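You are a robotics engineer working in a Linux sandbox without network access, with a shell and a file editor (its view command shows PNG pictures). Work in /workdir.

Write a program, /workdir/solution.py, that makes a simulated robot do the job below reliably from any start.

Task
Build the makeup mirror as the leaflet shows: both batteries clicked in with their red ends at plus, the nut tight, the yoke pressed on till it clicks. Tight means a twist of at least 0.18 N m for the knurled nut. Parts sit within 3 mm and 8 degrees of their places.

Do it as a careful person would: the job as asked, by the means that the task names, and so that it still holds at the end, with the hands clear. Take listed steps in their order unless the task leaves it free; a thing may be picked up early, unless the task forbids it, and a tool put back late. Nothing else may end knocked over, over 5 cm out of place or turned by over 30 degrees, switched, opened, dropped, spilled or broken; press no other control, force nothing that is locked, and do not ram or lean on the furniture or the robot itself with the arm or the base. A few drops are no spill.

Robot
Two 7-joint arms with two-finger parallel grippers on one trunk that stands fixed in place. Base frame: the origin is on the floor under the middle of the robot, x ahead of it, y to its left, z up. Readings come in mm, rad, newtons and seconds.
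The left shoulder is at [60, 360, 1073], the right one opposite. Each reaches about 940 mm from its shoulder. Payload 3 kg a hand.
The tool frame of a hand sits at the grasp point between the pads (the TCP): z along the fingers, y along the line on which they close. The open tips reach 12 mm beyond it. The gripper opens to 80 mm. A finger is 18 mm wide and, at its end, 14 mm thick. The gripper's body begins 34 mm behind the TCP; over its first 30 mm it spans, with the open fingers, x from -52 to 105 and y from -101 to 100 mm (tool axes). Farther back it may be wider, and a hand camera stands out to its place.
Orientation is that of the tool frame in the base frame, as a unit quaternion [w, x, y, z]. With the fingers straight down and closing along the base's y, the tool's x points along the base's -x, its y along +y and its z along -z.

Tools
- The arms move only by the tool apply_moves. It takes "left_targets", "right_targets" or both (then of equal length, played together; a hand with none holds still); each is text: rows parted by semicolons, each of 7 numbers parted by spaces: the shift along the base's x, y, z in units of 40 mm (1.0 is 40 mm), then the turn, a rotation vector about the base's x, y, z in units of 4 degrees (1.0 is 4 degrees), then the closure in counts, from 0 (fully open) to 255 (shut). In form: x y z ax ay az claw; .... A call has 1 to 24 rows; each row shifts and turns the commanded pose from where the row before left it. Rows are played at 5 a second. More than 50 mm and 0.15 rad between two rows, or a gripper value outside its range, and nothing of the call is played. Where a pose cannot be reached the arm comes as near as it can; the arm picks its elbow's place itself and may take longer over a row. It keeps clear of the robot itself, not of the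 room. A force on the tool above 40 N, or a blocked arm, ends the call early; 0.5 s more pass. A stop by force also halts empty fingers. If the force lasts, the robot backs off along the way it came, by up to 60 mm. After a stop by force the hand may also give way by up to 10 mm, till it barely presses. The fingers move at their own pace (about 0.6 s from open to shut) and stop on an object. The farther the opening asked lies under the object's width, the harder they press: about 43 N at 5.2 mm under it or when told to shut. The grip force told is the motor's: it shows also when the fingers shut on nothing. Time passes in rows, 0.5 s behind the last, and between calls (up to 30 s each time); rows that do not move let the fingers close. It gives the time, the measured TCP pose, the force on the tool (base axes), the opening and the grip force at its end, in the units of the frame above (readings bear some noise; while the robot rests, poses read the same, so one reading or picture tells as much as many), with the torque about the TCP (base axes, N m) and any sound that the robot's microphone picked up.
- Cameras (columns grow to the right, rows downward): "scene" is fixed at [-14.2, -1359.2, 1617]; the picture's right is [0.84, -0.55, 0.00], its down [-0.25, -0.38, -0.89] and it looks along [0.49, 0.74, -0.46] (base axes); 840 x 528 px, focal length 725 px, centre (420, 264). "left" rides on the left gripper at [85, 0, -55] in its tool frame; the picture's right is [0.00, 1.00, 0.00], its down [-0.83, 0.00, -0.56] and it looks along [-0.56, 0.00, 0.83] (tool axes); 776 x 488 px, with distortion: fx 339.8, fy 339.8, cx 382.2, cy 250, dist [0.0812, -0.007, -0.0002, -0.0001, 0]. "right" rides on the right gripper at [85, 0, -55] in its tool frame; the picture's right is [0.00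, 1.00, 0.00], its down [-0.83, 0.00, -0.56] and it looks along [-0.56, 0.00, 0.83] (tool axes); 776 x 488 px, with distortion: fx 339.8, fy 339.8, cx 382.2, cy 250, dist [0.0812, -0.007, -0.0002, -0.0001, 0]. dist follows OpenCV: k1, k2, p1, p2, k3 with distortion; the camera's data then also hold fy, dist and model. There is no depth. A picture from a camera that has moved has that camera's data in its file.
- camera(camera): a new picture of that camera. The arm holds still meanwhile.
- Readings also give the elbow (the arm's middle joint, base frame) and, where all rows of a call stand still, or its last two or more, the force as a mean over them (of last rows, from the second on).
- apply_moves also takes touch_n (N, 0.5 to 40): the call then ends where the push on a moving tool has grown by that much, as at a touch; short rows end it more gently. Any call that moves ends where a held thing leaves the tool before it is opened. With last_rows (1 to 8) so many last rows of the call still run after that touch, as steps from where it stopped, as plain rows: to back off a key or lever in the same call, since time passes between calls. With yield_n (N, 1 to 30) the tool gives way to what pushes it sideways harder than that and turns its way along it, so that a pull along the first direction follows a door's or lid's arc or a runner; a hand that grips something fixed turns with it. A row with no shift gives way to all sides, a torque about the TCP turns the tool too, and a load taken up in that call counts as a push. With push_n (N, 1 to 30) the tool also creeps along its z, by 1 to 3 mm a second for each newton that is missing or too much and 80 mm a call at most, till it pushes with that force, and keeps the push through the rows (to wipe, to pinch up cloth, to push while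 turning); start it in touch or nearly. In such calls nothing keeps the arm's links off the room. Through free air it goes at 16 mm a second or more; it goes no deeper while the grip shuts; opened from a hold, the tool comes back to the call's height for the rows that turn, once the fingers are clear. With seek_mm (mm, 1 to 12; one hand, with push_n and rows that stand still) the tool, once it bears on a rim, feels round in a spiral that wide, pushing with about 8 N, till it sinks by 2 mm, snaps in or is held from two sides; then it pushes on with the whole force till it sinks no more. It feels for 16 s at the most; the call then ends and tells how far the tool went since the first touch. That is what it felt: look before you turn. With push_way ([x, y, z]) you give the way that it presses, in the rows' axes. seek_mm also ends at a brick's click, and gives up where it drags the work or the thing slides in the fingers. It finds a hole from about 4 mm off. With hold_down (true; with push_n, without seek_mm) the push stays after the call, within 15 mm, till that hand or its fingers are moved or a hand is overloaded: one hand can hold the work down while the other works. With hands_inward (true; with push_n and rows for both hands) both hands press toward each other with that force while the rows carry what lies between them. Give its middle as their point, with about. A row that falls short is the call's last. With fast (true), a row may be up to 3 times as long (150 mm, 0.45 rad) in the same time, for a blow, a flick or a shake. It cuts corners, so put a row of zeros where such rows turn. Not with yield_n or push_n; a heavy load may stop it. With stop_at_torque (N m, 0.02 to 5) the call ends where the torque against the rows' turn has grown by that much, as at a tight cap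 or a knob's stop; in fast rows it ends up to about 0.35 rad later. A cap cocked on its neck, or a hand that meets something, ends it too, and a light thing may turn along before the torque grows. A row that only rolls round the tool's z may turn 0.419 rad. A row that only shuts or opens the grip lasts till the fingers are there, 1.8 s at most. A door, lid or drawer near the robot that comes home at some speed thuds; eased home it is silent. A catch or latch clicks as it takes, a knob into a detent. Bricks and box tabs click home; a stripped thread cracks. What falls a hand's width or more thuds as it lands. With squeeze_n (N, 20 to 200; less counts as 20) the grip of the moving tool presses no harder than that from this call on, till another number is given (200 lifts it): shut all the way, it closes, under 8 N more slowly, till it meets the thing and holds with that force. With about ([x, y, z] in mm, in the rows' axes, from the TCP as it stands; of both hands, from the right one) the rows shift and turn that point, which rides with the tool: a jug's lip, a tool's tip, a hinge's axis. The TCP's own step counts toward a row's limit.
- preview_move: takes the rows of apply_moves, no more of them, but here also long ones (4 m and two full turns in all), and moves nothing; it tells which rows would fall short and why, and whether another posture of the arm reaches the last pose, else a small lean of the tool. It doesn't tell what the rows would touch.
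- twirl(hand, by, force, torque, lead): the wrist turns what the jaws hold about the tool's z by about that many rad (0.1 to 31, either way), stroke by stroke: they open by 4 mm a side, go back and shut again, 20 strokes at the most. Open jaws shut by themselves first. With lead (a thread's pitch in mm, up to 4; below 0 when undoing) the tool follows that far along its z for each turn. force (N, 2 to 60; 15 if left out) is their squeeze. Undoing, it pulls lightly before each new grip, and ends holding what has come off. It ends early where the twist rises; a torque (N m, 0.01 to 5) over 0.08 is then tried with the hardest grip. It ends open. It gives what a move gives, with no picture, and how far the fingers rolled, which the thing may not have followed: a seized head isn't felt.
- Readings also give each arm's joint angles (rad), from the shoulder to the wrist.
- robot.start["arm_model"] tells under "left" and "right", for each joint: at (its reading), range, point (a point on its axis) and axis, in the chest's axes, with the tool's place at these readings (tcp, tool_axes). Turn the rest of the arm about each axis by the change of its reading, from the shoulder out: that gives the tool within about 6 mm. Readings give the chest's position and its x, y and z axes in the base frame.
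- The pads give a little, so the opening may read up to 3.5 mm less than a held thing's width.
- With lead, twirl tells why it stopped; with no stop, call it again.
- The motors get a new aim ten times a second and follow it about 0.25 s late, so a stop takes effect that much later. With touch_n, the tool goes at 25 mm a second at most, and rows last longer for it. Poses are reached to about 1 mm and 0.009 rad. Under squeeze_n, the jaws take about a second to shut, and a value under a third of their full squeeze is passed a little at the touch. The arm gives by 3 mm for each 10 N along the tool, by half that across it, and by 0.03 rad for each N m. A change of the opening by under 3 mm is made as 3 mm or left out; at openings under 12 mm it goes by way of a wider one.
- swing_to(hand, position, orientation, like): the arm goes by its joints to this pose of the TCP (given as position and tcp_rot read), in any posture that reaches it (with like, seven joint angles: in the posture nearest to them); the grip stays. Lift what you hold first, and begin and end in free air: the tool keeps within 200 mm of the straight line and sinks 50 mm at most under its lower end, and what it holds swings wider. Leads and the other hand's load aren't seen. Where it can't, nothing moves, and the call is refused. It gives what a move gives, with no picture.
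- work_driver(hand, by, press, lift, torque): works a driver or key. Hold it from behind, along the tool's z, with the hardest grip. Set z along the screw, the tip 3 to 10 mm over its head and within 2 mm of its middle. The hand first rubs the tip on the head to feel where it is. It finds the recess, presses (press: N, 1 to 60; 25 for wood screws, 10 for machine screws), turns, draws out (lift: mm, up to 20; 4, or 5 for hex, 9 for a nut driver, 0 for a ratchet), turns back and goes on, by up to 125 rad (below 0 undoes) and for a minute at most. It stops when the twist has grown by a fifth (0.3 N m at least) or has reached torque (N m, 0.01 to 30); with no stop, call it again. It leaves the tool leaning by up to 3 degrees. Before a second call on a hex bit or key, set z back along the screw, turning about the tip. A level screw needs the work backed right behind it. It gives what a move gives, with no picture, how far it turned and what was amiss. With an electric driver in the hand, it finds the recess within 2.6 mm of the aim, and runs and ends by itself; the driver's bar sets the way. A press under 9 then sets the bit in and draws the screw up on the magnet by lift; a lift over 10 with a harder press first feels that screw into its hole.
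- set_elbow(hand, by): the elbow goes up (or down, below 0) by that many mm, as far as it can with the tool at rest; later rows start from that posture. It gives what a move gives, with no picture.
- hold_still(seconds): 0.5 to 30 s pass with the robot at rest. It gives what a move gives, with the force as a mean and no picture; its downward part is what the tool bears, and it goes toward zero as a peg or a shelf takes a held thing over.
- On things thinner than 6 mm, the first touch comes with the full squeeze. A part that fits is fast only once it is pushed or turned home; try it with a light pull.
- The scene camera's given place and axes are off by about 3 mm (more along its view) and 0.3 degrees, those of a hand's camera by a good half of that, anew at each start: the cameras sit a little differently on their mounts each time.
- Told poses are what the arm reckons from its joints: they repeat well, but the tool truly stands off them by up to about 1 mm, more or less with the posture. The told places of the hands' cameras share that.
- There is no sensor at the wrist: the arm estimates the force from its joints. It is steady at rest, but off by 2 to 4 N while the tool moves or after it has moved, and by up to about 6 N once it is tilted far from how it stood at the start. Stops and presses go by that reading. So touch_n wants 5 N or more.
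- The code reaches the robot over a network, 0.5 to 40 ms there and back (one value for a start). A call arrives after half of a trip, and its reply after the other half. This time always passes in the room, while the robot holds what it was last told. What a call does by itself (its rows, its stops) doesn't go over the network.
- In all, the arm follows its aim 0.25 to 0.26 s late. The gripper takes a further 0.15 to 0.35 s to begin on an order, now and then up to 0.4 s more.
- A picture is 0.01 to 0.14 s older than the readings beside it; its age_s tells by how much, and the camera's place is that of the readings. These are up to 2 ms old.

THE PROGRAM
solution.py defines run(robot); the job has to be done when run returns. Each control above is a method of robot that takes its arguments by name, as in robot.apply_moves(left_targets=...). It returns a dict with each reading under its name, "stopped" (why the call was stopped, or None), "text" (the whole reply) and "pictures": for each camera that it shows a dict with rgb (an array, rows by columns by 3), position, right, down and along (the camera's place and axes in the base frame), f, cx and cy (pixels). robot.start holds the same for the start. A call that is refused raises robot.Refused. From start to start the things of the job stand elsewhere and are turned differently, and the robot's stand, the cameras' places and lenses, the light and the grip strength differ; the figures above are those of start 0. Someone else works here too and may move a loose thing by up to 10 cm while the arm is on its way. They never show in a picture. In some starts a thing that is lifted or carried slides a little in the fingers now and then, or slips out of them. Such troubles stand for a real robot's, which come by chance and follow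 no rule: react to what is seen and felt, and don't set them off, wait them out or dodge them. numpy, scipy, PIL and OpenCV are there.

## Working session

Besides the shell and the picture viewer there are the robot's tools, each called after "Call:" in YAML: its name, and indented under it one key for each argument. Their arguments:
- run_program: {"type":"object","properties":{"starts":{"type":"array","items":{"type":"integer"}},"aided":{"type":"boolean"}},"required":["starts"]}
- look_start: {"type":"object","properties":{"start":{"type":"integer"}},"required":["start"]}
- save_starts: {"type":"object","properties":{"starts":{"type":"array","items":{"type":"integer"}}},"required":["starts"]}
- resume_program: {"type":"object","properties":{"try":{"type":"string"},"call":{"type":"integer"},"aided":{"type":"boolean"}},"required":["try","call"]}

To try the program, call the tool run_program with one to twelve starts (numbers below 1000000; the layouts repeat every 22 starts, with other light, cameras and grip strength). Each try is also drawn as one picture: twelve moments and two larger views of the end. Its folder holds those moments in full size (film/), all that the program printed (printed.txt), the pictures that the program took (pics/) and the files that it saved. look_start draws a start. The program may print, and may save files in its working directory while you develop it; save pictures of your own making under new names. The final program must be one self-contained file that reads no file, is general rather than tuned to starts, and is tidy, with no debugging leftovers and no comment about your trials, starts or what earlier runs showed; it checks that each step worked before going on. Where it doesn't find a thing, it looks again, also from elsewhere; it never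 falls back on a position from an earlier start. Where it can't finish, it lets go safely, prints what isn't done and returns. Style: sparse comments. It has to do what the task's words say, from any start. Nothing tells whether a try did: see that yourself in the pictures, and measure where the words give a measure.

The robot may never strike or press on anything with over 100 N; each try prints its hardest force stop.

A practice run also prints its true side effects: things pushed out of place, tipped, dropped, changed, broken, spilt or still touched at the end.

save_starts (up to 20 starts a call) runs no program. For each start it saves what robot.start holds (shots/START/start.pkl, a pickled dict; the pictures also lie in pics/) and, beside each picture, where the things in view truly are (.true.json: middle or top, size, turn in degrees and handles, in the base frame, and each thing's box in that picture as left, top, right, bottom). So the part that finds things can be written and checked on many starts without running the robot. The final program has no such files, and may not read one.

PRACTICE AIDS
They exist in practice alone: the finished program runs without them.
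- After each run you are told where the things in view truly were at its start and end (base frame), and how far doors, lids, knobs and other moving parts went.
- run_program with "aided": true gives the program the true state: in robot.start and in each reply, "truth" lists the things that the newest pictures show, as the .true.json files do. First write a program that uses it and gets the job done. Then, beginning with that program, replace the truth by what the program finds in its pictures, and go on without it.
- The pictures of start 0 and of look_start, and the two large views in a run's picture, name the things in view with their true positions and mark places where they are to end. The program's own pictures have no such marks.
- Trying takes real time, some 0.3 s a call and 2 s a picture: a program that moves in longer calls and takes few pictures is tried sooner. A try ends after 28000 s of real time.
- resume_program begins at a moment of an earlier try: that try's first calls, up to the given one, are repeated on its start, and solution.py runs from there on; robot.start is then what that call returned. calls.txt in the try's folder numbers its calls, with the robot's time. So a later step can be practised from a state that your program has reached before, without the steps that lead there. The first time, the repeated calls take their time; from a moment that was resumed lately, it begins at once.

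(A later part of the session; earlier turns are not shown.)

```bash
cd /workdir; cat dev/src/a_vision.py
```

```text
import collections
import functools
import math
from dataclasses import dataclass

import cv2
import numpy as np
from scipy.spatial import cKDTree
from scipy.spatial.transform import Rotation as Rot

X, Y, Z = np.eye(3)
SIDES = (-1, 1)
TABLE = 740.0
inv = np.linalg.inv
norm = np.linalg.norm


# ---------------------------------------------------------------- geometry

def turn(axis, degrees):
    return Rot.from_rotvec(np.radians(degrees) * np.asarray(axis, float)).as_matrix()


def frame(position=(0, 0, 0), rotation=np.eye(3)):
    T = np.eye(4)
    T[:3, :3], T[:3, 3] = rotation, position
    return T


def nudge(six):
    return frame(six[:3], Rot.from_rotvec(six[3:], degrees=True).as_matrix())


def six_of(T):
    return np.r_[T[:3, 3], Rot.from_matrix(T[:3, :3]).as_rotvec(degrees=True)]


def apply(T, points):
    return np.asarray(points, float) @ T[:3, :3].T + T[:3, 3]


def unit(v):
    return v / np.maximum(norm(v, axis=-1, keepdims=True), 1e-9)


def wrap(degrees):
    return (degrees + 180) % 360 - 180


def heading(v):
    return math.degrees(math.atan2(v[1], v[0]))


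def line(a, b, spacing):
    a, b = np.asarray(a, float), np.asarray(b, float)
    n = max(2, round(norm(b - a) / spacing))
    share = (np.arange(n) + 1) / (n + 1)
    return a + share[:, None] * (b - a), np.tile(unit(b - a), (n, 1))


def ring(radius, height, count=12):
    angle = np.arange(count) * 2 * np.pi / count
    return np.c_[radius * np.cos(angle), radius * np.sin(angle), np.full(count, height)]


def mirrored(*points):
    return [(s * x, t * y, z) for x, y, z in points for s in SIDES for t in (SIDES if y else (1,))]


def grid_of(xs, ys, zs):
    return np.stack(np.meshgrid(xs, ys, zs), -1).reshape(-1, 3).astype(float)


class Stroke:
    solid = False

    def __init__(self, a, b):
        self.a, self.b = a, b

    def edges(self, eye, spacing):
        yield line(self.a, self.b, spacing)

    def raised(self, height):
        return Stroke(self.a + height * Z, self.b + height * Z)


class Cylinder:
    """Its shown edges are among the end circles (a, b) and the sides (s)."""

    def __init__(self, a, b, radius, shown="abs", solid=True):
        self.a, self.b = np.array(a, float), np.array(b, float)
        self.radius, self.shown, self.solid = radius, shown, solid
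        self.length = norm(self.b - self.a)
        self.axis = (self.b - self.a) / self.length

    def edges(self, eye, spacing):
        away = eye - self.a
        away = away - (away @ self.axis) * self.axis
        e1 = unit(away)
        e2 = np.cross(self.axis, e1)
        count = int(np.clip(2 * np.pi * self.radius / spacing, 12, 120))
        angle = np.linspace(0, 2 * np.pi, count, endpoint=False)[:, None]
        cos, sin = np.cos(angle), np.sin(angle)
        for key, end in (("a", self.a), ("b", self.b)):
            if key in self.shown:
                yield end + self.radius * (cos * e1 + sin * e2), cos * e2 - sin * e1
        if "s" in self.shown and self.radius < 0.8 * norm(away):
            near = self.radius / norm(away)
            for side in SIDES:
                offset = self.radius * (near * e1 + side * math.sqrt(1 - near ** 2) * e2)
                yield line(self.a + offset, self.b + offset, spacing)

    def raised(self, height):
        return Cylinder(self.a + height * Z, self.b + height * Z, self.radius, self.shown, self.solid)

    def skin(self, spacing):
        e1 = unit(np.cross(self.axis, (0.6, 0.7, 0.3)))
        spokes = np.concatenate([ring(r, 0, max(6, round(2 * np.pi * r / spacing)))
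                                 for r in np.arange(self.radius, 0, -2 * spacing)])
        spokes = spokes[:, :2] @ [e1, np.cross(self.axis, e1)]
        return np.concatenate([spokes + middle for middle in np.linspace(self.a, self.b, 2 + int(self.length / spacing))])

    def span(self, origin, rays, shrink):
        origin = origin - self.a
        height, climb = origin @ self.axis, rays @ self.axis + 1e-9
        o, d = origin - height * self.axis, rays - climb[:, None] * self.axis
        dd, od = (d * d).sum(1) + 1e-9, d @ o
        half = np.sqrt(np.maximum(od ** 2 - dd * (o @ o - (self.radius - shrink) ** 2), 0))
        ends = np.sort([(shrink - height) / climb, (self.length - shrink - height) / climb], axis=0)
        return np.maximum((-od - half) / dd, ends[0]), np.minimum((-od + half) / dd, ends[1])


class Box:
    """Its shown edges are those along the named axes."""

    def __init__(self, xs, ys, zs, shown="xyz", solid=True):
        self.limits, self.shown, self.solid = np.sort(np.array([xs, ys, zs], float)), shown, solid

    def edges(self, eye, spacing):
        for axis, key in enumerate("xyz"):
            i, j = (axis + 1) % 3, (axis + 2) % 3
            for u in self.limits[i] if key in self.shown else ():
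                for v in self.limits[j]:
                    ends = np.zeros((2, 3))
                    ends[:, axis], ends[:, i], ends[:, j] = self.limits[axis], u, v
                    yield line(*ends, spacing)

    def raised(self, height):
        return Box(*(self.limits + height * Z[:, None]), self.shown, self.solid)

    def skin(self, spacing):
        return grid_of(*[np.linspace(low, high, 2 + int((high - low) / spacing)) for low, high in self.limits])

    def span(self, origin, rays, shrink):
        t = np.sort([(self.limits[:, 0] + shrink - origin) / (rays + 1e-9),
                     (self.limits[:, 1] - shrink - origin) / (rays + 1e-9)], axis=0)
        return t[0].max(1), t[1].min(1)


def post(radius, low, high, shown="abs"):
    return Cylinder((0, 0, low), (0, 0, high), radius, shown)


def circle(radius, height):
    return Cylinder((0, 0, height - 1), (0, 0, height), radius, "b", solid=False)


def hidden(solids, T, eye, points, shrink):
    origin = apply(inv(T), eye)
    rays = apply(inv(T), points) - origin
    blocked = np.zeros(len(points), bool)
    for solid in solids:
        if solid.solid:
            enter, leave = solid.span(origin, rays, shrink)
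            blocked |= (leave > np.maximum(enter, 0)) & (enter < 1)
    return blocked


def outline(solids, eye, spacing):
    points, tangents = map(np.concatenate, zip(*[edge for solid in solids for edge in solid.edges(eye, spacing)]))
    seen = ~hidden(solids, np.eye(4), eye, points, 0.25)
    return points[seen], tangents[seen]


def fingers(width):
    steps = ((9.5, 0, 15, -9, 12), (10, 8, 20, -19, -9), (11, 9, 27, -45, -19))
    return [Box((-half, half), (side * (width / 2 + inner), side * (width / 2 + outer)), (low, high), "")
            for side in SIDES for half, inner, outer, low, high in steps]


# ---------------------------------------------------------------- pictures

def camera_pose(picture):
    axes = np.column_stack([picture[key] for key in ("right", "down", "along")])
    return frame(picture["position"], Rot.from_matrix(axes).as_matrix())


class View:
    """A hand camera's picture. pose is the camera's, tool the hand's; cover lists what blocks the view."""

    def __init__(self, picture, pose, tool, cover=(), wood=None):
        self.picture, self.pose, self.tool, self.cover, self.wood = picture, pose, tool, list(cover), wood
        self.eye = pose[:3, 3]
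        r, g, b = cv2.split(cv2.GaussianBlur(picture["rgb"].astype(np.float32), (0, 0), 0.7))
        self.tones = cv2.merge([(r + g + b) / 3, r - g, g - b])

    def colours(self):
        return colour_maps(self.picture["rgb"], wood_colour(self) if self.wood is None else self.wood)

    def project(self, points):
        picture = self.picture
        local = apply(inv(self.pose), points)
        x, y = np.moveaxis(np.clip(local[..., :2] / np.maximum(local[..., 2:], 1), -2, 2), -1, 0)
        k1, k2, p1, p2, k3 = picture["dist"]
        r = x * x + y * y
        gain = 1 + r * (k1 + r * (k2 + r * k3))
        return np.stack([picture["f"] * (x * gain + 2 * p1 * x * y + p2 * (r + 2 * x * x)) + picture["cx"],
                         picture["fy"] * (y * gain + 2 * p2 * x * y + p1 * (r + 2 * y * y)) + picture["cy"]], -1)

    def sees(self, points, margin=4):
        pixels = self.project(points)
        seen = ((pixels > margin) & (pixels < np.array(self.tones.shape[1::-1]) - margin)).all(1)
        for solids, T in self.cover:
            seen &= ~hidden(solids, T, self.eye, points, -1)
        return seen

    def sample(self, colour, points):
        """The mean of a colour map over those of the points that are in sight."""
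        seen = self.sees(points)
        if not seen.any():
            return 0.0
        return float(cv2.remap(self.colours[colour], np.float32(self.project(points[seen]))[None], None, cv2.INTER_LINEAR).mean())

    def lookup(self, grid):
        """Pixels for a grid of points, and weights that favour near, unblocked sight."""
        coarse = grid[::3, ::3].reshape(-1, 3)
        weight = self.sees(coarse) * (400 / norm(coarse - self.eye, axis=1)) ** 3
        weight = weight.reshape(grid[::3, ::3].shape[:2]).repeat(3, 0).repeat(3, 1)[:grid.shape[0], :grid.shape[1]]
        return np.float32(self.project(grid)), np.float32(weight)

    def profiles(self, pixels, normals, offsets):
        """Edge strength across each pixel, at the given offsets along its normal."""
        along = normals[:, ::-1] * (1, -1)
        ends = np.r_[offsets[0] - 1, offsets[0] - 0.5, offsets, offsets[-1] + 0.5, offsets[-1] + 1]
        spots = pixels[:, None] + ends[:, None] * normals[:, None]
        rows = [cv2.remap(self.tones, np.float32(spots + k * along[:, None]), None, cv2.INTER_CUBIC,
                          borderMode=cv2.BORDER_REPLICATE) for k in (-1.3, 0, 1.3)]
        mean = sum(rows) / 3
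        across = norm(mean[:, 3:-1] - mean[:, 1:-3], axis=2)
        askew = norm(rows[2] - rows[0], axis=2)[:, 2:-2] / 2.6
        return across, np.maximum(across - askew, 0)


def edge_terms(solids, T, pivot, view, reach):
    """Edge strengths across a model's visible outline, and how a nudge of the pivot moves that outline."""
    eye = apply(inv(T), view.eye)
    points, tangents = outline(solids, eye, norm(eye) / 90)
    points, tangents = apply(T, points), tangents @ T[:3, :3].T
    pixels = view.project(points)
    ahead = view.project(points + 0.1 * tangents) - pixels
    keep = view.sees(points) & (norm(ahead, axis=1) * norm(points - view.eye, axis=1) > 6)
    if not keep.any():
        return None
    points, pixels, normals = points[keep], pixels[keep], unit(ahead[keep])[:, ::-1] * (1, -1)
    moves = [view.project(apply(pivot @ nudge(step) @ inv(pivot), points)) - pixels for step in 0.1 * np.eye(6)]
    slopes = np.stack([(move * normals).sum(1) * 10 for move in moves], 1)
    return (slopes, *view.profiles(pixels, normals, np.arange(-reach, reach + 0.1, 0.5)))


def nearest_edges(across, clean, reach):
    offsets = np.arange(-reach, reach + 0.1, 0.5)[1:-1]
    before, middle, after = across[:, :-2], across[:, 1:-1], across[:, 2:]
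    peaks = (middle >= before) & (middle > after)
    strength = clean[:, 1:-1] ** 2 / (clean[:, 1:-1] ** 2 + 4.0 ** 2) * peaks
    pick = np.arange(len(across)), (strength * np.exp(-(offsets / reach) ** 2)).argmax(1)
    bend = np.minimum(before[pick] - 2 * middle[pick] + after[pick], -1e-6)
    return offsets[pick[1]] + np.clip(0.25 * (before[pick] - after[pick]) / bend, -0.5, 0.5), strength[pick]


def best_nudge(slopes, clean, reach, spread):
    """A seeded random search for the nudge that puts most of the outline on edges."""
    rows, dice = np.arange(len(slopes)), np.random.default_rng(0)
    size = np.minimum(spread, 0.4 * reach / np.maximum(np.sqrt((slopes ** 2).mean(0)), 1e-3))
    leaders = np.zeros((1, 6))
    for scale in (1, 0.4, 0.2, 0.1):
        merit = clean / (clean + 8)
        merit = cv2.GaussianBlur(merit, (0, 0), 1 + 0.2 * reach * scale, sigmaY=0.1)
        merit[:, [0, -1]] = 0
        trials = np.resize(leaders, (1200, 6))
        trials[len(leaders):] += scale * size * dice.normal(size=(1200 - len(leaders), 6))
        columns = np.clip(np.rint(2 * (trials @ slopes.T + reach)), 0, merit.shape[1] - 1).astype(int)
        scores = merit[rows, columns].mean(1) - 0.002 * ((trials / spread) ** 2).sum(1)
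        leaders = trials[np.argsort(-scores)[:12]]
    return leaders[0]


def fit(solids, T, views, spread, pivot=None, search=8):
    """Lays a model's edges on those in the pictures. spread is the doubt (mm, degrees) in the pivot's axes.

    Gives the pose and the share of the visible outline that lies on edges."""
    pivot = T if pivot is None else pivot
    spread = np.maximum(spread, 1e-3)
    grip, total, share = inv(pivot) @ T, np.zeros(6), 0.0
    for stage, reach in enumerate((search, 3, 2.5, 2, 2)):
        moved = pivot @ nudge(total)
        terms = [edge_terms(solids, moved @ grip, moved, view, reach) for view in views]
        terms = [term for term in terms if term is not None]
        if sum(len(term[0]) for term in terms) < 12:
            return T, 0.0
        slopes, across, clean = map(np.concatenate, zip(*terms))
        if stage == 0:
            total = best_nudge(slopes, clean, reach, spread) if search > 3 else total
            continue
        gaps, strength = nearest_edges(across, clean, reach)
        step = np.zeros(6)
        for soft in (0.7 * reach, 0.4 * reach, 0.3 * reach):
            weights = strength / (1 + ((gaps - slopes @ step) / soft) ** 2) ** 2
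            step = np.linalg.solve(slopes.T * weights @ slopes + np.diag(spread ** -2.0),
                                   slopes.T @ (weights * gaps) - total / spread ** 2)
        total = total + step
        share = np.mean(strength * np.exp(-(gaps - slopes @ step) ** 2 / 2))
    return pivot @ nudge(total) @ grip, share


PADS = [Stroke((x0, side * y0, z0), (x1, side * y1, z1)) for side in SIDES for x0, y0, z0, x1, y1, z1 in (
    (9, 49.3, 9, 9, 49.35, -5), (9, 41, 10.4, 9, 48, 10.4), (9, 47.9, -5, -9, 48.3, -4.6),
    (-9, 48, -4.4, -9, 40.5, -4.2), (-9, 40.2, -4, -9, 40.15, 1.5), (9, 54.25, 9, 9, 54.25, -5))]


def yoke_arc(degrees):
    return 66.3 * math.sin(math.radians(degrees)), 0, 76.5 - 62.7 * math.cos(math.radians(degrees))


def across(radius, half, shown="abs", solid=True):
    return Cylinder((0, -half, 0), (0, half, 0), radius, shown, solid)


SLOT = 27.0
ROD = [post(5.4, 16, 76, "s"), post(5.9, 76, 92, "s"), post(5, 92, 94, "")]
BLADE = [Box((-4.35, 4.35), (-2.35, 2.35), (94, 108))]
HOLDERS = [solid for y in (-SLOT, SLOT) for s in SIDES for solid in (
    Box((26 * s, 29.5 * s), (y - 9, y + 9), (16, 30.7), "y"),
    Box((17 * s, 23 * s), (y + 7.5, y + 10.4), (16, 27.2), "x"),
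    Box((17 * s, 23 * s), (y - 7.5, y - 10.4), (16, 27.2), "x"),
    Stroke((34, y + 0.8 * s, 16), (43.5, y + 0.8 * s, 16)),
    Stroke((38.7 + 0.8 * s, y - 4.8, 16), (38.7 + 0.8 * s, y + 4.8, 16)))]
BASE = [post(64.8, 0, 15.7, "b"), circle(57.7, 16)] + HOLDERS + ROD + BLADE
BATTERY = [Cylinder((-24.5, 0, 0), (11.5, 0, 0), 7), Cylinder((11.5, 0, 0), (24, 0, 0), 7, "bs")]
COVER = [post(64.8, 0, 24, "ab"), post(13.7, 24, 38.8, "bs"), circle(6.2, 38.8)]
COLUMN = [post(10.85, 0, 24.6, "bs"), circle(6.6, 24.6)]
NUT = [post(15.55, 0, 11.9, "b"), circle(6.2, 11.9)]
YOKE = [post(10.4, 0, 20.3, "bs")] + [solid for s in SIDES for solid in (
    Box((60 * s, 76 * s), (-8.45, 8.45), (71.5, 90.8), "xz"), Stroke((76 * s, -8, 90.8), (76 * s, 8, 90.8)),
    *[Cylinder(yoke_arc(s * a), yoke_arc(s * (a + 10)), 4.05, "s") for a in range(5, 80, 10)])]
HEAD = [across(57.8, 5), across(53.75, 8.2, "ab"), across(43.6, 8.2, "ab", solid=False)] + [
    Stroke((s * x0, y0, 7.3), (s * x1, y1, 7.3)) for s in SIDES
    for x0, y0, x1, y1 in ((60, 3.8, 71.6, 3.8), (60, -3.8, 71.6, -3.8), (71.6, -3.8, 71.6, 3.8))]


def ramp(values, low, high):
    return np.clip((values - low) / (high - low), 0, 1)


def wood_colour(view):
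    x, y = np.mgrid[520:900:8, -620:340:8]
    points = np.c_[x.ravel(), y.ravel(), np.full(x.size, TABLE)]
    u, v = view.project(points[view.sees(points)]).astype(int).T
    colours = view.picture["rgb"][v, u].astype(float)
    warmth = (colours[:, 0] + 4) / (colours[:, 2] + 4)
    return np.median(colours[warmth > 0.8 * np.percentile(warmth, 90)], 0)


def colour_maps(rgb, wood):
    """How much each pixel looks like each material, judged against the table's wood."""
    smooth = cv2.GaussianBlur(rgb.astype(np.float32), (0, 0), 0.8)
    r, g, b = cv2.split(np.log((smooth + 4) / np.float32(wood + 4)))
    hue, warmth = r - 2 * g + b, (r - b) / 2
    plain = ramp(warmth, -0.14, -0.22) * ramp(hue, 0.2, 0.1)
    maps = dict(copper=ramp(hue, 0.05, 0.12) * ramp(hue, 0.6, 0.4) * ramp(warmth, -0.25, -0.15),
                brass=ramp(hue, -0.08, -0.16), blue=ramp(g - b, -0.45, -0.65) * ramp(r - g, 0, -0.25),
                red=ramp(hue, 0.3, 0.6) * ramp(r - g, -0.1, 0.15), white=plain * ramp(g, 0.4, 0.6),
                grey=plain * ramp(g, 0.7, 0.55), dark=ramp(g, -0.2, -0.6),
                wood=ramp(abs(hue), 0.1, 0.05) * ramp(warmth, -0.16, -0.08))
    maps.update({"no " + name: 1 - values for name, values in maps.items()})
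    return maps


def detect(probes, stance, yaws, views, area, cell, count=3):
    """Slides a pattern of (colour, points) over an area; gives the best (score, pose) pairs."""
    probes = [(colour, apply(stance, points)) for colour, points in probes]
    pad = int(max(norm(points[:, :2], axis=1).max() for _, points in probes) / cell) + 2
    xs, ys = (np.arange(low - pad * cell, high + pad * cell, cell) for low, high in area)
    grid = np.stack(np.meshgrid(xs, ys, [0.0], indexing="ij"), -1)[:, :, 0]
    shape = len(xs) - 2 * pad, len(ys) - 2 * pad

    @functools.cache
    def lookups(height):
        return [view.lookup(grid + height * Z) for view in views]

    @functools.cache
    def layer(colour, height):
        total = sum(weight * cv2.remap(view.colours[colour], pixels, None, cv2.INTER_LINEAR)
                    for view, (pixels, weight) in zip(views, lookups(height)))
        return (total + 0.004) / (sum(weight for _, weight in lookups(height)) + 0.01)

    best, best_yaw = np.zeros(shape, np.float32), np.zeros(shape)
    for yaw in yaws:
        score = np.ones(shape, np.float32)
        for colour, points in probes:
            total = np.zeros(shape, np.float32)
            for x, y, z in points @ turn(Z, yaw).T:
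                i, j = pad + round(x / cell), pad + round(y / cell)
                total += layer(colour, 2 * round(z / 2))[i:i + shape[0], j:j + shape[1]]
            score *= total / len(points)
        best_yaw[score > best] = yaw
        best = np.maximum(best, score)
    found = []
    for _ in range(count):
        i, j = np.unravel_index(best.argmax(), shape)
        pose = frame((xs[i + pad], ys[j + pad], 0), turn(Z, best_yaw[i, j])) @ stance
        found.append((float(best[i, j]) ** (1 / len(probes)), pose))
        cv2.circle(best, (int(j), int(i)), int(20 / cell), 0, -1)
    return found
```

```bash
cd /workdir; cat dev/src/a2_parts.py dev/src/b_arm.py dev/src/c_plan.py
```

```text
# ---------------------------------------------------------------- finding the parts

def on_table(height, rotation=np.eye(3)):
    return frame((0, 0, TABLE + height), rotation)


def upright_ring(radius, y, angles):
    return [(radius * math.sin(a), y, radius * math.cos(a)) for a in np.radians(angles)]


SHEET = frame((0, 0, 0), turn(X, -30))
LEAFLET = [Box((-211, 211), (0, 2), (0, 305))]
BATTERY_COLOURS = [("blue", grid_of(range(-20, 8, 6), 0, 0)), ("red", grid_of((15, 19, 22), 0, 0)),
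                   ("no blue", grid_of((-18, -6, 6), (-12, 12), 0))]
YOKE_COLOURS = [("copper", [yoke_arc(a) for a in range(-75, 76, 10)]), ("copper", ring(6, 18, 6)),
                ("copper", mirrored((74.5, 0, 90), (68, 7, 90), (62, 7, 90)))]

# For each thing: its solids and the ways it may lie, each as (colour pattern, stance, yaws to try).
THINGS = {
    "leaflet": (LEAFLET, [([("white", grid_of(range(-200, 201, 50), 0, (8, 40))), ("white", grid_of((-204, 204), 0, (8, 40))),
                            ("wood", grid_of(range(-200, 201, 25), -9, -5)), ("no white", grid_of((-220, 220), -2, (-3, 3)))],
                           on_table(0) @ SHEET, range(-135, -44, 2))]),
    "base": (BASE, [([("copper", ring(61.5, 16, 16)), ("white", ring(53, 16, 16)), ("no white", ring(70, 16))],
                     on_table(0), [0])]),
    "head": (HEAD, [([("copper", upright_ring(58, 0, range(-70, 71, 14))),
                      ("white", upright_ring(49, 8, range(0, 360, 20))),
                      ("no white", upright_ring(38, 8, range(0, 360, 30))), ("no wood", mirrored((66, 0, 7)))],
                     on_table(73), range(0, 360, 5))]),
    "yoke": (YOKE, [(YOKE_COLOURS + [("no copper", mirrored((18, 14, 16), (35, 14, 24), (48, 14, 34)))],
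                     on_table(12), range(0, 180, 3))]),
    "cover": (COVER, [([("white", np.r_[ring(60, 24, 16), ring(35, 24, 8)]), ("no white", ring(80, 14, 16)),
                        ("no copper", ring(66, 20, 16)), ("white", ring(30, 24, 16))], on_table(0), [0])]),
    "battery": (BATTERY, [(BATTERY_COLOURS, on_table(15), range(0, 360, 10))]),
    "nut": (NUT, [([("brass", ring(11, 12)), ("no brass", ring(22, 10)), ("no white", ring(26, 10))], on_table(0), [0])]),
    "column": (COLUMN, [([("copper", np.r_[ring(8.8, 24, 8), ring(4, 6, 4)]), ("dark", ring(2, 24, 4)),
                          ("no copper", ring(19, 20)), ("no white", ring(26, 12))], on_table(0), [0])]),
}
ON_TABLE = np.array([4, 4, 0.8, 0.2, 0.2, 4])
ROUND = ("cover", "column", "nut")
WHOLE_TABLE = (400, 1130), (-720, 480)


def upright_pivot(T):
    return frame(T[:3, 3])


def levelled(name, T):
    """The same pose with its z as nearly up as the thing's symmetry allows."""
    if name != "battery":
        return T
    side = unit(np.cross(Z, T[:3, 0]))
    return frame(T[:3, 3], np.column_stack([T[:3, 0], side, np.cross(T[:3, 0], side)]))


def sightings(name, views, area=WHOLE_TABLE, lift=0.0):
    """The poses in which a thing seems to lie in an area, the likeliest first."""
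    solids, stances = THINGS[name]
    found = []
    for pattern, stance, yaws in stances:
        for score, T in detect(pattern, shifted(stance, lift * Z), yaws, views, area, 3):
            if score > 0.6:
                near = sorted(views, key=lambda view: norm(view.eye - T[:3, 3]))[:4]
                T, share = fit(solids, T, near, ON_TABLE, upright_pivot(T))
                found.append((score ** 2 * share, T))
    log('sightings', name, ' '.join('%.2f %s' % (m, f1(T[:3, 3])) for m, T in found))  #D
    poses = [T for merit, T in sorted(found, key=lambda pair: -pair[0]) if merit > 0.2]
    return [T for i, T in enumerate(poses) if all(norm((T - better)[:3, 3]) > 13 for better in poses[:i])]


# ---------------------------------------------------------------- arms

DOWN = np.diag([-1.0, 1.0, -1.0])
OPEN = 80.0
Posture = collections.namedtuple("Posture", "wrist forearm bend roll")


class Trouble(Exception):
    """A step did not go as planned."""


def hand(yaw, lean=0.0, roll=0.0):
    """Fingers down with the camera toward yaw + 180; lean raises the camera's side."""
    return turn(Z, yaw) @ turn(X, roll) @ turn(Y, lean) @ DOWN


def shifted(T, by):
    return frame(T[:3, 3] + by, T[:3, :3])


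def spins(axis, angles):
    return [frame(rotation=turn(axis, angle)) for angle in angles]


def tilt_and_yaw(T):
    axis = np.cross(-Z, T[:3, 2])
    tilt = unit(axis) * math.atan2(norm(axis), -T[2, 2])
    return tilt, heading(-Rot.from_rotvec(-tilt).apply(T[:3, 0]))


def gap(A, B):
    return norm(A[:3, 3] - B[:3, 3]), norm(six_of(inv(A) @ B)[3:])


class Arm:
    def __init__(self, robot, side):
        self.robot, self.side, self.reading, self.opening = robot, side, robot.start, OPEN
        chest = frame(robot.start["chest position"], np.transpose(robot.start["chest axes"]))
        self.shoulder = apply(chest, robot.start["arm_model"][side]["point"][0])
        model = robot.start["arm_model"][side]
        self.roll_range = np.sort(np.degrees(model["range"][6]) * np.dot(model["axis"][6], model["tool_axes"][2]))
        self.told_mount = inv(self.pose) @ camera_pose(robot.start["pictures"][side])
        self.mount, self.calibrated, self.wood = self.told_mount, False, None

    def read(self, name):
        return np.array(self.reading[f"{self.side}_{name}"], float)

    @property
    def pose(self):
        return frame(self.read("position"), Rot.from_quat(np.roll(self.read("tcp_rot"), -1)).as_matrix())

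    @property
    def width(self):
        return float(self.read("grip_width"))

    def posture(self, T):
        """Estimates the wrist's centre, the forearm's direction, and the wrist's bend and roll, with the elbow up."""
        flange, z = apply(T, (0, 0, -207)), T[:3, 2]
        wrist = flange - 88 * unit(flange - self.shoulder)
        for _ in range(3):
            span = wrist - self.shoulder
            length = np.clip(norm(span), 100, 719)
            corner = math.degrees(math.acos((length ** 2 + 393 ** 2 - 327 ** 2) / (2 * length * 393)))
            across_arm = unit(np.cross(Z, span))
            forearm = turn(across_arm, corner + 12) @ unit(span)
            pin = np.cross(forearm, z)
            sign = 1 if pin @ across_arm > -0.3 * norm(pin) else -1
            pin = sign * unit(pin)
            wrist = flange - 88 * np.cross(z, pin)
        bend = sign * math.degrees(math.acos(np.clip(forearm @ z, -1, 1)))
        roll = math.degrees(math.atan2(np.cross(pin, T[:3, 1]) @ z, pin @ T[:3, 1]))
        middle = self.roll_range.mean()
        return Posture(wrist, forearm, bend, middle + wrap(roll - middle))

    def slack(self, T):
        """How far a pose lies inside the arm's reach; below 0 it is out of reach."""
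        wrist, _, bend, roll = self.posture(T)
        return min(714 - norm(wrist - self.shoulder), bend + 10,
                   3 * (roll - self.roll_range[0] - 5), 3 * (self.roll_range[1] - roll - 5))

    def route(self, start, goal, step=40.0, spin=8.0):
        """Poses from start to goal, turning the way round that keeps the wrist in its range."""
        (tilt0, yaw0), (tilt1, yaw1) = tilt_and_yaw(start), tilt_and_yaw(goal)
        radial0, radial1 = (heading(T[:3, 3] - self.shoulder) for T in (start, goal))
        wanted = radial1 - radial0 - (self.posture(goal).roll - self.posture(start).roll)
        swing = wrap(yaw1 - yaw0)
        if abs(swing) > 20:
            swing += 360 * round((wanted - swing) / 360)
        shift = goal[:3, 3] - start[:3, 3]
        count = math.ceil(max(norm(shift) / step, math.hypot(swing, np.degrees(norm(tilt1 - tilt0))) / spin, 1))
        speeds = np.r_[0.3, 0.7, np.ones(count - 2), 0.7, 0.3] if count > 1 else np.ones(1)
        return [frame(start[:3, 3] + k * shift, Rot.from_rotvec(tilt0 + k * (tilt1 - tilt0)).as_matrix()
                      @ hand(yaw0 + k * swing)) for k in np.cumsum(speeds) / speeds.sum()]

    def rows(self, start, poses):
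        claw = round(255 * (1 - self.opening / OPEN))
        for a, b in zip([start] + poses, poses):
            spin = Rot.from_matrix(b[:3, :3] @ a[:3, :3].T).as_rotvec(degrees=True)
            yield " ".join(f"{v:.4f}" for v in np.r_[(b[:3, 3] - a[:3, 3]) / 40, spin / 4]) + f" {claw}"

    def play(self, poses, **options):
        """Moves through the poses; gives why the robot stopped early, or None."""
        rows = list(self.rows(self.pose, poses))
        for i in range(0, len(rows), 24):
            self.reading = self.robot.apply_moves(**{f"{self.side}_targets": ";".join(rows[i:i + 24])}, **options)
            if self.reading["stopped"]:
                break
        log_move(self, poses[-1], len(rows), options)  #D
        return self.reading["stopped"]

    def move(self, goal, step=40.0, **options):
        return self.play(self.route(self.pose, goal, step), **options)

    def go(self, goal, step=40.0, within=None, **options):
        """A move through free air."""
        for _ in range(3):
            stopped = self.move(goal, step, **options)
            if stopped:
                raise Trouble(stopped)
            distance, angle = gap(self.pose, goal)
            if distance < (within or 3) and angle < (within or 2):
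                return
        if distance > 4 or angle > 3:
            raise Trouble("a pose was out of reach")

    def lower(self, depth, force=8, step=4.0):
        """Goes straight down till it touches something; tells whether it did."""
        return bool(self.move(shifted(self.pose, -depth * Z), step, touch_n=force))

    def rise(self, height, step=20.0):
        stopped = self.move(shifted(self.pose, height * Z), step)
        if stopped:
            raise Trouble(stopped)

    def spin(self, degrees, step=20.0, **options):
        """Turns the downward hand about its own axis, anticlockwise from above."""
        count = math.ceil(abs(degrees) / step + 1e-6)
        speeds = np.r_[0.4, np.ones(count), 0.4]
        return self.play([self.pose @ spin for spin in spins(-Z, degrees * np.cumsum(speeds) / speeds.sum())], **options)

    def press(self):
        """Presses straight down, harder each time, till something clicks; tells whether it did."""
        for force in (24, 32, 39):
            self.lower(20, force, 1.2)
            if any(text.startswith("heard") and ("snap" in text or "click" in text)
                   for text in self.reading["text"].splitlines()):
                return True
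        return False

    def jaws(self, opening):
        self.opening = opening
        self.play([self.pose] * 2)
        return self.width

    def view_of(self, picture):
        tool = camera_pose(picture) @ inv(self.told_mount)
        return View(picture, tool @ self.mount, tool, [(fingers(self.width), tool)], self.wood)

    def look(self):
        view = self.view_of(self.robot.camera(camera=self.side)["pictures"][self.side])
        note_view(view, self)  #D
        return view

    def calibrate(self, picture):
        """Corrects the camera's mount by where the open fingers show in a picture."""
        camera = camera_pose(picture)
        tool = camera @ inv(self.told_mount)
        seen, share = fit(PADS, tool, [View(picture, camera, tool)], np.array([1.5, 1.5, 2.5, 0.15, 0.15, 0.15]), camera, 30)
        log('calib', self.side, f2(six_of(inv(tool) @ seen)), '%.2f' % share)  #D
        if share > 0.65:
            self.mount, self.calibrated = inv(seen) @ camera, True


# ---------------------------------------------------------------- room to move

HAND = [Box((-20.5, 20.5), (-101, 101), (-60, -34)), Box((-28, 28), (-101, 101), (-105, -60)),
        Box((-52, -20), (-17, 17), (-82, -45)), Box((78, 112), (-18, 18), (-82, -50)),
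        Box((20, 55), (-9, 9), (-100, -80)), Box((55, 85), (-9, 9), (-92, -70)), Box((-48, 48), (-48, 48), (-260, -105))]
HAND_CORNERS = np.concatenate([grid_of(*box.limits) for box in HAND])
RESTS = {"battery rest": [Box((-45, 45), (-40, 40), (-15, -7))], "yoke rest": [Box((-40, 40), (-40, 40), (-12, 0)), post(4, 0, 15)],
         "head rest": [Box((-85, 85), (-40, 40), (-73, -61))] + [Box((60 * s, 77 * s), (-9, 9), (-61, 6)) for s in SIDES]}
SKINS = {name: np.concatenate([solid.skin(14 if name == "leaflet" else 6) for solid in solids if solid.solid])
         for name, solids in [*((name, thing[0]) for name, thing in THINGS.items()), *RESTS.items()]}


def distance_to(boxes, points):
    limits = np.array([box.limits for box in boxes])
    beyond = np.maximum(limits[:, None, :, 0] - points, points - limits[:, None, :, 1])
    return (norm(np.maximum(beyond, 0), axis=2) + np.minimum(beyond.max(2), 0)).min(initial=100)


def stand(x, y, z, rotation=np.eye(3)):
    return frame((x, y, z), rotation)


def grip_at(height, lean, ahead=0.0, yaw=0.0):
    rotation = hand(yaw, lean)
    return frame(height * Z + ahead * rotation[:, 2], rotation)


def kind(key):
    return key.rstrip(" 12")


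@dataclass
class Part:
    """grips are (cost, hand pose) in the part's frame; they hold for each of its turns. seat is its height in the base."""
    width: float
    opening: float
    seat: float
    grips: list
    turns: list
    doubt: tuple = (1.5, 0.5, 2.5, 1.5, 4, 1.5)


ANY_YAW = spins(Z, range(0, 360, 15))
HALF_TURN = spins(Z, (0, 180))
PARTS = {
    "base": Part(11.8, 40, 0, [(lean / 10, grip_at(84, lean)) for lean in (0, 15, 30, 45)], ANY_YAW),
    "battery": Part(49.5, 66, 27, [(abs(lean) / 10, grip_at(0, lean, -8, 90)) for lean in range(-20, 41, 10)], HALF_TURN,
                    (0.8, 0.5, 1.5, 2, 0.1, 2)),
    "cover": Part(26.6, 56, 16, [(abs(lean - 42) / 3, shifted(grip_at(43.5, lean), 1.3 * X)) for lean in (42, 47)], ANY_YAW),
    "column": Part(21.1, 50, 55, [(abs(lean) / 10, grip_at(24 + lean / 15, lean)) for lean in (0, 15, 30)], ANY_YAW),
    "nut": Part(31.0, 60, 80, [(lean / 10, grip_at(14 + lean / 15, lean)) for lean in (0, 15, 30)], ANY_YAW),
    "yoke": Part(20.9, 44, 94, [(0, grip_at(17, 0, yaw=yaw)) for yaw in (-19, 19)], HALF_TURN, (1.5, 0.5, 2.5, 2, 4, 3)),
    "head": Part(16.0, 50, 179, [(abs(lean) / 10 + abs(around) / 15, frame(turn(Y, around) @ (47 * Z), hand(0, lean)))
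                                 for lean in range(-50, 51, 10) for around in (0, 20, 40, -20, -40) if lean * around >= 0], HALF_TURN),
}


class Table:
    """What is known to lie where, and what the hands can do there."""

    def __init__(self):
        self.loose, self.fitted, self.wall, self.views = {}, [], 480.0, []

    @property
    def base(self):
        return self.loose["base"]

    def has(self, name):
        return any(name == fitted for fitted, _ in self.fitted)

    def obstacles(self, *without):
        things = [(kind(key), T) for key, T in self.loose.items() if key not in without]
        if "base" in self.loose and "base" not in without:
            things += [(name, self.base @ T) for name, T in self.fitted]
        return np.concatenate([apply(T, SKINS[name]) for name, T in things] + [np.zeros((1, 3))])

    def room(self, arm, T, width, points, gripped=np.zeros((0, 3))):
        """The least gap between the arm and the points, the table or the wall; the fingers may touch gripped."""
        local = apply(inv(T), points[norm(points - apply(T, (0, 0, -80)), axis=1) < 220])
        wrist, forearm, _, _ = arm.posture(T)
        along = np.clip((wrist - points) @ forearm, 0, 250)
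        corners = apply(T, HAND_CORNERS)
        return min(distance_to(HAND + fingers(width), local), distance_to(HAND, apply(inv(T), gripped)),
                   norm(points - wrist + along[:, None] * forearm, axis=1).min() - 70,
                   corners[:, 2].min() - TABLE, wrist[2] - TABLE - 70,
                   self.wall - corners[:, 1].max(), self.wall - wrist[1] - 130)

    def effort(self, arm, T, width, points, gripped=np.zeros((0, 3)), rise=70):
        """The cost of coming down to a pose; infinite where it is out of reach or in the way of something."""
        slack = min(arm.slack(T), arm.slack(shifted(T, rise * Z)))
        room = math.inf if slack >= 0 else -1
        for up in (0, 12, 30, 55):
            if room >= 0:
                room = min(room, self.room(arm, shifted(T, up * Z), width, points, gripped))
        if room < 0:
            return math.inf
        return 4 * math.exp(-slack / 15) + 8 * math.exp(-room / 4) + abs(arm.posture(T).roll - arm.posture(arm.pose).roll) / 400

    def plan_place(self, arm, name, hold, targets, points):
        """The cost, target and hand pose of the easiest way to put a held part at one of the targets."""
        poses = [target @ inv(hold) for target in targets]
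        costs = [self.effort(arm, pose, PARTS[name].width + 8, points) for pose in poses]
        best = np.argmin(costs)
        return costs[best], targets[best], poses[best]

    def plan_grip(self, arm, key, targets, T=None):
        """The cost and hand pose of the easiest grip on a loose part that also serves to put it at one of the targets."""
        name, T, points = kind(key), self.loose[key] if T is None else T, self.obstacles(key)
        part, gripped = PARTS[name], apply(T, SKINS[name])
        options = [(cost + self.effort(arm, T @ spin @ grip, part.opening, points, gripped), spin @ grip)
                   for cost, grip in part.grips for spin in part.turns]
        best = math.inf, None
        for cost, grip in sorted(options, key=lambda option: option[0])[:16]:
            if cost < best[0] - 0.5:
                cost += self.plan_place(arm, name, inv(grip), targets, points)[0]
                best = min(best, (cost, T @ grip), key=lambda option: option[0])
        log('plan', arm.side, key, '%.1f' % best[0], best[1] is not None and 'yaw %.0f tilt %.0f' % (tilt_and_yaw(best[1])[1], np.degrees(norm(tilt_and_yaw(best[1])[0]))))  #D
        return best

    def plan_way(self, arm, goal, load=None):
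        """Poses that lead up, over what is in the way, and down to the goal; load is the held part's skin."""
        points, start = self.obstacles(), arm.pose
        nearby = cKDTree(points)

        def clearance(T):
            room = min(self.room(arm, T, OPEN, points), arm.slack(T) + 25)
            if load is None:
                return room
            carried = apply(T, load)
            return min(room, nearby.query(carried, distance_upper_bound=30)[0].min(), carried[:, 2].min() - TABLE)

        ways = []
        for inward in (0, 70, 140):
            for height in TABLE + np.arange(40 if load is not None else 165, 360, 25):
                ends = [shifted(T, max(0, height - T[2, 3]) * Z) for T in (start, goal)]
                inner = [shifted(T, inward * unit((arm.shoulder - T[:3, 3]) * (1, 1, 0))) for T in ends if inward]
                stops = [start, ends[0], *inner, ends[1], goal]
                legs = [arm.route(a, b) if max(gap(a, b)) > 0.01 else [] for a, b in zip(stops, stops[1:])]
                least = min(map(clearance, ends + sum(legs[1:-1], [])))
                ways.append((least, sum(legs, [])))
                if least > 16:
                    log('way', inward, height, round(least))  #D
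                    return ways[-1][1]
        least, poses = max(ways, key=lambda way: way[0])
        log('way poor', round(least))  #D
        if least < 0:
            raise Trouble("there is no free way")
        return poses

    def is_bare(self, spot, radius, nearby):
        """Whether a round spot is on the table, with no other thing on it."""
        if nearby.query(spot[:2])[0] < radius:
            return False
        edge = ring(radius, TABLE, 16) + (*spot[:2], 0)
        return all(any(view.sample("no wood", point[None]) < 0.5 for view in self.views if view.sees(point[None])[0])
                   for point in edge[edge[:, 0] < 600])

    def find_wall(self):
        """The wall on the left runs along the table's edge."""
        view, ys = self.views[0], np.arange(380, 700, 5)
        wood = [y for y in ys if view.sample("wood", grid_of(range(620, 800, 15), y, TABLE)) > 0.5]
        self.wall = max(wood, default=440) + 20.0
        log('wall', self.wall)  #D
```

```bash
cd /workdir; cat dev/src/d_job.py | head -260
```

```text
# ---------------------------------------------------------------- the job

ANYHOW = np.array([5, 5, 6, 8, 8, 8])
LOOKOUTS = {"left": (150,), "right": (-130, -460)}
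PARKED = {"left": stand(530, 150, 1380, hand(0)), "right": stand(500, -480, 1120, hand(0))}


class Job(Table):
    def __init__(self, robot):
        super().__init__()
        self.robot = robot
        self.left, self.right = Arm(robot, "left"), Arm(robot, "right")
        self.arm, self.lost, self.held, self.hold, self.rest_home = self.left, set(), None, None, None

    def use(self, arm):
        if arm is not self.arm:
            self.park()
            self.arm = arm

    def park(self):
        self.arm.opening = OPEN
        self.travel(PARKED[self.arm.side])

    def travel(self, goal):
        load = apply(self.hold, SKINS[kind(self.held)]) if self.held else None
        poses = self.plan_way(self.arm, goal, load)
        stopped = poses and self.arm.play(poses)
        if stopped:
            raise Trouble(stopped)
        if max(gap(self.arm.pose, goal)) > 3:
            self.arm.go(goal)

    # ------------------------------------------------------------ looking

    def survey(self):
        for arm in (self.left, self.right):
            self.use(arm)
            pictures = [self.robot.start["pictures"][arm.side]]
            for y in LOOKOUTS[arm.side]:
                arm.go(stand(570, y, 1030, hand(0, 12)))
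                pictures.insert(0, arm.look().picture)
            for picture in pictures[::-1]:
                if not arm.calibrated:
                    arm.calibrate(picture)
            self.views += [arm.view_of(picture) for picture in pictures]
            arm.wood = wood_colour(arm.view_of(pictures[0]))
        self.find_wall()
        for name in THINGS:
            found = sightings(name, self.views)
            for i, key in enumerate(("battery 1", "battery 2") if name == "battery" else (name,)):
                if i < len(found):
                    self.note(key, found[i])
                elif name != "leaflet":
                    self.lost.add(key)
            if found and name in ("leaflet", "base", "head", "yoke"):
                for view in self.views:
                    view.cover.append((THINGS[name][0], found[0]))
        if not self.lost & {"battery 1", "battery 2"}:
            first, second = self.loose["battery 1"], self.loose["battery 2"]
            self.loose["battery rest"] = frame((first + second)[:3, 3] / 2, first[:3, :3])

    def note(self, key, T):
        self.loose[key] = T
        self.lost.discard(key)
        if key in ("yoke", "head") and T[2, 2] > 0.95 and T[2, 3] > TABLE + 8:
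            self.loose[key + " rest"] = T
        note_pose('note', key, T, self.robot)  #D

    def look(self):
        view = self.arm.look()
        if self.held:
            self.check_hold(view)
        return view

    def look_at(self, point, distance, bearing=0):
        """Takes a picture of a point from about that far and that side; gives None where the arm has no room for it."""
        arm, points = self.arm, self.obstacles()
        for farther, lean in ((1, 20), (1, 5), (1, -10), (1.3, 5), (1.3, -10), (1.3, -25), (1.8, -25)):
            T = frame(rotation=hand(heading(point - arm.shoulder) + bearing, lean))
            aim = farther * distance * np.array([0.4 if self.held else 0, -0.1, 1])
            T = shifted(T, point - apply(T @ arm.mount, aim))
            if arm.slack(T) > 10 and self.room(arm, T, OPEN, points) > (125 if self.held == "head" else 25):
                arm.opening = 0 if self.held else OPEN
                self.travel(T)
                return self.look()
        return None

    def model(self, key):
        """A thing's solids; the base's include what is fitted on it, as far as that shows."""
        if key != "base":
            return THINGS[kind(key)][0]
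        solids = BASE[:1] + ROD if self.has("cover") else BASE
        if self.has("cover") and not self.has("yoke"):
            solids = solids + BLADE
        return solids + [solid.raised(T[2, 3]) for name, T in self.fitted if name != "battery" and name != "head"
                         for solid in THINGS[name][0]]

    def find(self, key):
        """Looks for a thing: first where it was, then all over the table, and from several sides."""
        last = self.loose.get(key)
        spots = [(*last[:2, 3], TABLE)] * (last is not None) + [(720, y, TABLE) for y in (-100, -450, 220)]
        looks_like, lift = ("cover", 16) if key == "base" and self.has("cover") else (kind(key), 0)
        others = [T[:3, 3] for other, T in self.loose.items() if other != key and other not in self.lost and kind(other) == looks_like]
        others += [apply(self.base, T[:3, 3]) for name, T in self.fitted if name == looks_like and key != "base"]
        for bearing in (0, 70, -70):
            for spot in np.array(spots):
                view = self.look_at(spot, 330, bearing)
                for T in sightings(looks_like, [view], [(v - 270, v + 270) for v in spot[:2]], lift) if view else ():
                    if all(norm(T[:3, 3] - other) > 15 for other in others) and self.confirm(key, shifted(T, -lift * Z), view, bearing):
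                        return
        raise Trouble(f"the {kind(key)} was not found")

    def confirm(self, key, T, view, bearing):
        """Takes a second look at a sighting from another side, and notes its pose if it holds."""
        before, self.loose[key] = self.loose.get(key), T
        for other in (55, -55, 0):
            second = self.look_at(T[:3, 3], 240, bearing + other)
            if second:
                T, share = fit(self.model(key), T, [view, second], ON_TABLE if key == "base" else ANYHOW, upright_pivot(T), 14)
                log('confirm %.2f' % share)  #D
                if share > 0.4:
                    self.note(key, levelled(kind(key), T))
                    return True
                break
        del self.loose[key]
        if before is not None:
            self.loose[key] = before
        return False

    def measure(self, key, view, limit, spread=ON_TABLE):
        """Refits a loose thing in a view, where it is expected within the limit."""
        before = self.loose[key]
        T, share = fit(self.model(key), before, [view], np.array(spread), upright_pivot(before), 14)
        note_fit(key, view, before, T, share, self.model(key))  #D
        note_pose('measure %.2f' % share, key, T, self.robot)  #D
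        if share < 0.38 or norm(T[:3, 3] - before[:3, 3]) > limit:
            self.lost.add(key)
            raise Trouble(f"the {kind(key)} is not where it was")
        self.loose[key] = T

    def check_base(self, view):
        self.measure("base", view, 10, (2, 2, 1, 0.2, 0.2, 1.5))

    def turn_by_marks(self, views):
        T = fit(BASE[:2], self.base, views, ON_TABLE, search=14)[0]
        marks = grid_of((36, 38.7, 41.5), (-SLOT, SLOT), 16)
        return [(views[-1].sample("red", apply(T @ spin, marks)), T @ spin) for spin in spins(Z, range(0, 360, 2))]

    def turn_by_shape(self, views):
        self.check_base(views[-1])
        shape = [solid.raised(PARTS["yoke"].seat) for solid in YOKE] if self.has("yoke") else BLADE
        fits = [fit(shape, self.base @ spin, views, np.array([1, 1, 1, 0.1, 0.1, 8]), shifted(self.base, 108 * Z), 6)
                for spin in spins(Z, range(-90, 90, 10))]
        return [(share, frame(self.base[:3, 3], turn(Z, heading(T[:, 0])))) for T, share in fits]

    def read_base(self):
        """Finds the base's exact place and turn: by its plus marks, else by the blade or the yoke."""
        self.use(self.right)
        if "base" in self.lost:
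            self.find("base")
        covered, views = self.has("cover"), []
        height, distance = (150, 250) if self.has("yoke") else (108, 85) if covered else (20, 250)
        for bearing in (0, 70, 180, -70):
            view = self.look_at(apply(self.base, height * Z), distance, bearing)
            views += [view] if view else []
            if view and len(views) > covered:
                merit, T = max(self.turn_by_shape(views) if covered else self.turn_by_marks(views), key=lambda option: option[0])
                note_pose('turn %.2f' % merit, 'base', T, self.robot)  #D
                if merit > 0.35:
                    self.loose["base"] = T
                    return self.check_base(view)
        self.lost.add("base")
        raise Trouble("the base's turn was not seen")

    # ------------------------------------------------------------ handling

    def pick(self, key, pose):
        arm, name = self.arm, kind(key)
        part = PARTS[name]
        arm.opening = OPEN
        self.travel(shifted(pose, 70 * Z))
        for limit in (15, 4):
            before = self.loose[key]
            self.measure(key, arm.look(), limit)
            spun = turn(Z, 0 if name in ROUND else six_of(self.loose[key] @ inv(before))[5])
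            pose = frame(spun @ (pose - before)[:3, 3] + (*self.loose[key][:2, 3], before[2, 3]), spun @ pose[:3, :3])
            if limit == 15:
                arm.go(shifted(pose, 22 * Z), step=20)
        arm.jaws(part.opening)
        self.lost.add(key)
        arm.go(pose, step=5, within=1.2, touch_n=10)
        if abs(arm.jaws(0) - part.width) > 2:
            raise Trouble(f"the grip on the {name} failed")
        self.lost.discard(key)
        self.held, self.hold = key, inv(pose) @ self.loose.pop(key)
        if name == "yoke":
            # The pads settle on the nearest flats of the hub.
            askew = wrap(2 * heading(self.hold[:, 0])) / 2
            self.hold = frame(rotation=turn(Z, math.copysign(11.25, askew) - askew)) @ self.hold
        arm.rise(25, 10)

    def check_hold(self, view):
        """Measures how the part lies in the fingers, and hides it in the view."""
        name = kind(self.held)
        if abs(self.arm.width - PARTS[name].width) > 3:
            raise Trouble(f"the {name} slipped out")
        fits = [fit(THINGS[name][0], view.tool @ self.hold, [view], wider * np.array(PARTS[name].doubt), view.tool, search)
                for wider, search in ((1, 12), (2.5, 30))]
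        T, share = fits[1] if fits[1][1] > fits[0][1] + 0.08 else fits[0]
        note_fit(name, view, view.tool @ self.hold, T, share)  #D
        log('hold', name, '%.2f %.2f' % (fits[0][1], fits[1][1]), f1(six_of(inv(view.tool) @ T @ inv(self.hold))))  #D
        if share > 0.3:
            self.hold = inv(view.tool) @ T
        view.cover.append((THINGS[name][0], view.tool @ self.hold))

    def release(self, extra):
        """Lets go; the part counts as lost till it has been seen again."""
        key, self.held = self.held, None
        self.loose[key] = self.arm.pose @ self.hold
        self.lost.add(key)
        self.arm.jaws(min(OPEN, PARTS[kind(key)].width + extra))
        return key

    def put_down(self, targets):
        arm, name = self.arm, kind(self.held)
        self.look()
        cost, target, pose = self.plan_place(arm, name, self.hold, targets, self.obstacles())
        if cost == math.inf:
            raise Trouble(f"the {name} cannot be put down as it is held")
        self.travel(shifted(pose, 20 * Z))
        arm.lower(28, 10 if name == "base" else 7, 3)
        key = self.release(18)
        arm.rise(45)
        arm.jaws(OPEN)
        self.loose[key] = target
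        self.measure(key, arm.look(), 15)
        self.lost.discard(key)

    def bare_spots(self, key, radius):
        """Free places on the table, the nearest to a thing first."""
        nearby = cKDTree(self.obstacles(key)[:, :2])
        spots = grid_of(range(500, 821, 15), range(-520, 300, 15), TABLE)
        here = self.loose[key] if key in self.loose else self.arm.pose
        return (spot for spot in spots[np.argsort(norm(spots - here[:3, 3], axis=1))] if self.is_bare(spot, radius, nearby))

    def bring_closer(self, key, targets):
        """Has either hand move a part to where the right one can take it well."""
        name, tried = kind(key), []
        height, radius = (7, 45) if name == "battery" else (0, 85 if name == "cover" else 50)
        for spot in self.bare_spots(key, radius):
            if norm((spot - self.right.shoulder)[:2]) > (830 if name == "cover" else 760) or any(norm(spot - old) < 40 for old in tried):
                continue
            tried.append(spot)
            for turned in spins(Z, range(0, 360, 60) if name == "battery" else (0,)):
                place = shifted(turned, spot + height * Z)
                if self.plan_grip(self.right, key, targets, place)[0] < 25:
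                    places = [place @ spin for spin in (spins(X, range(-60, 61, 10)) if name == "battery" else ANY_YAW)]
                    for arm in (self.right, self.left):
```

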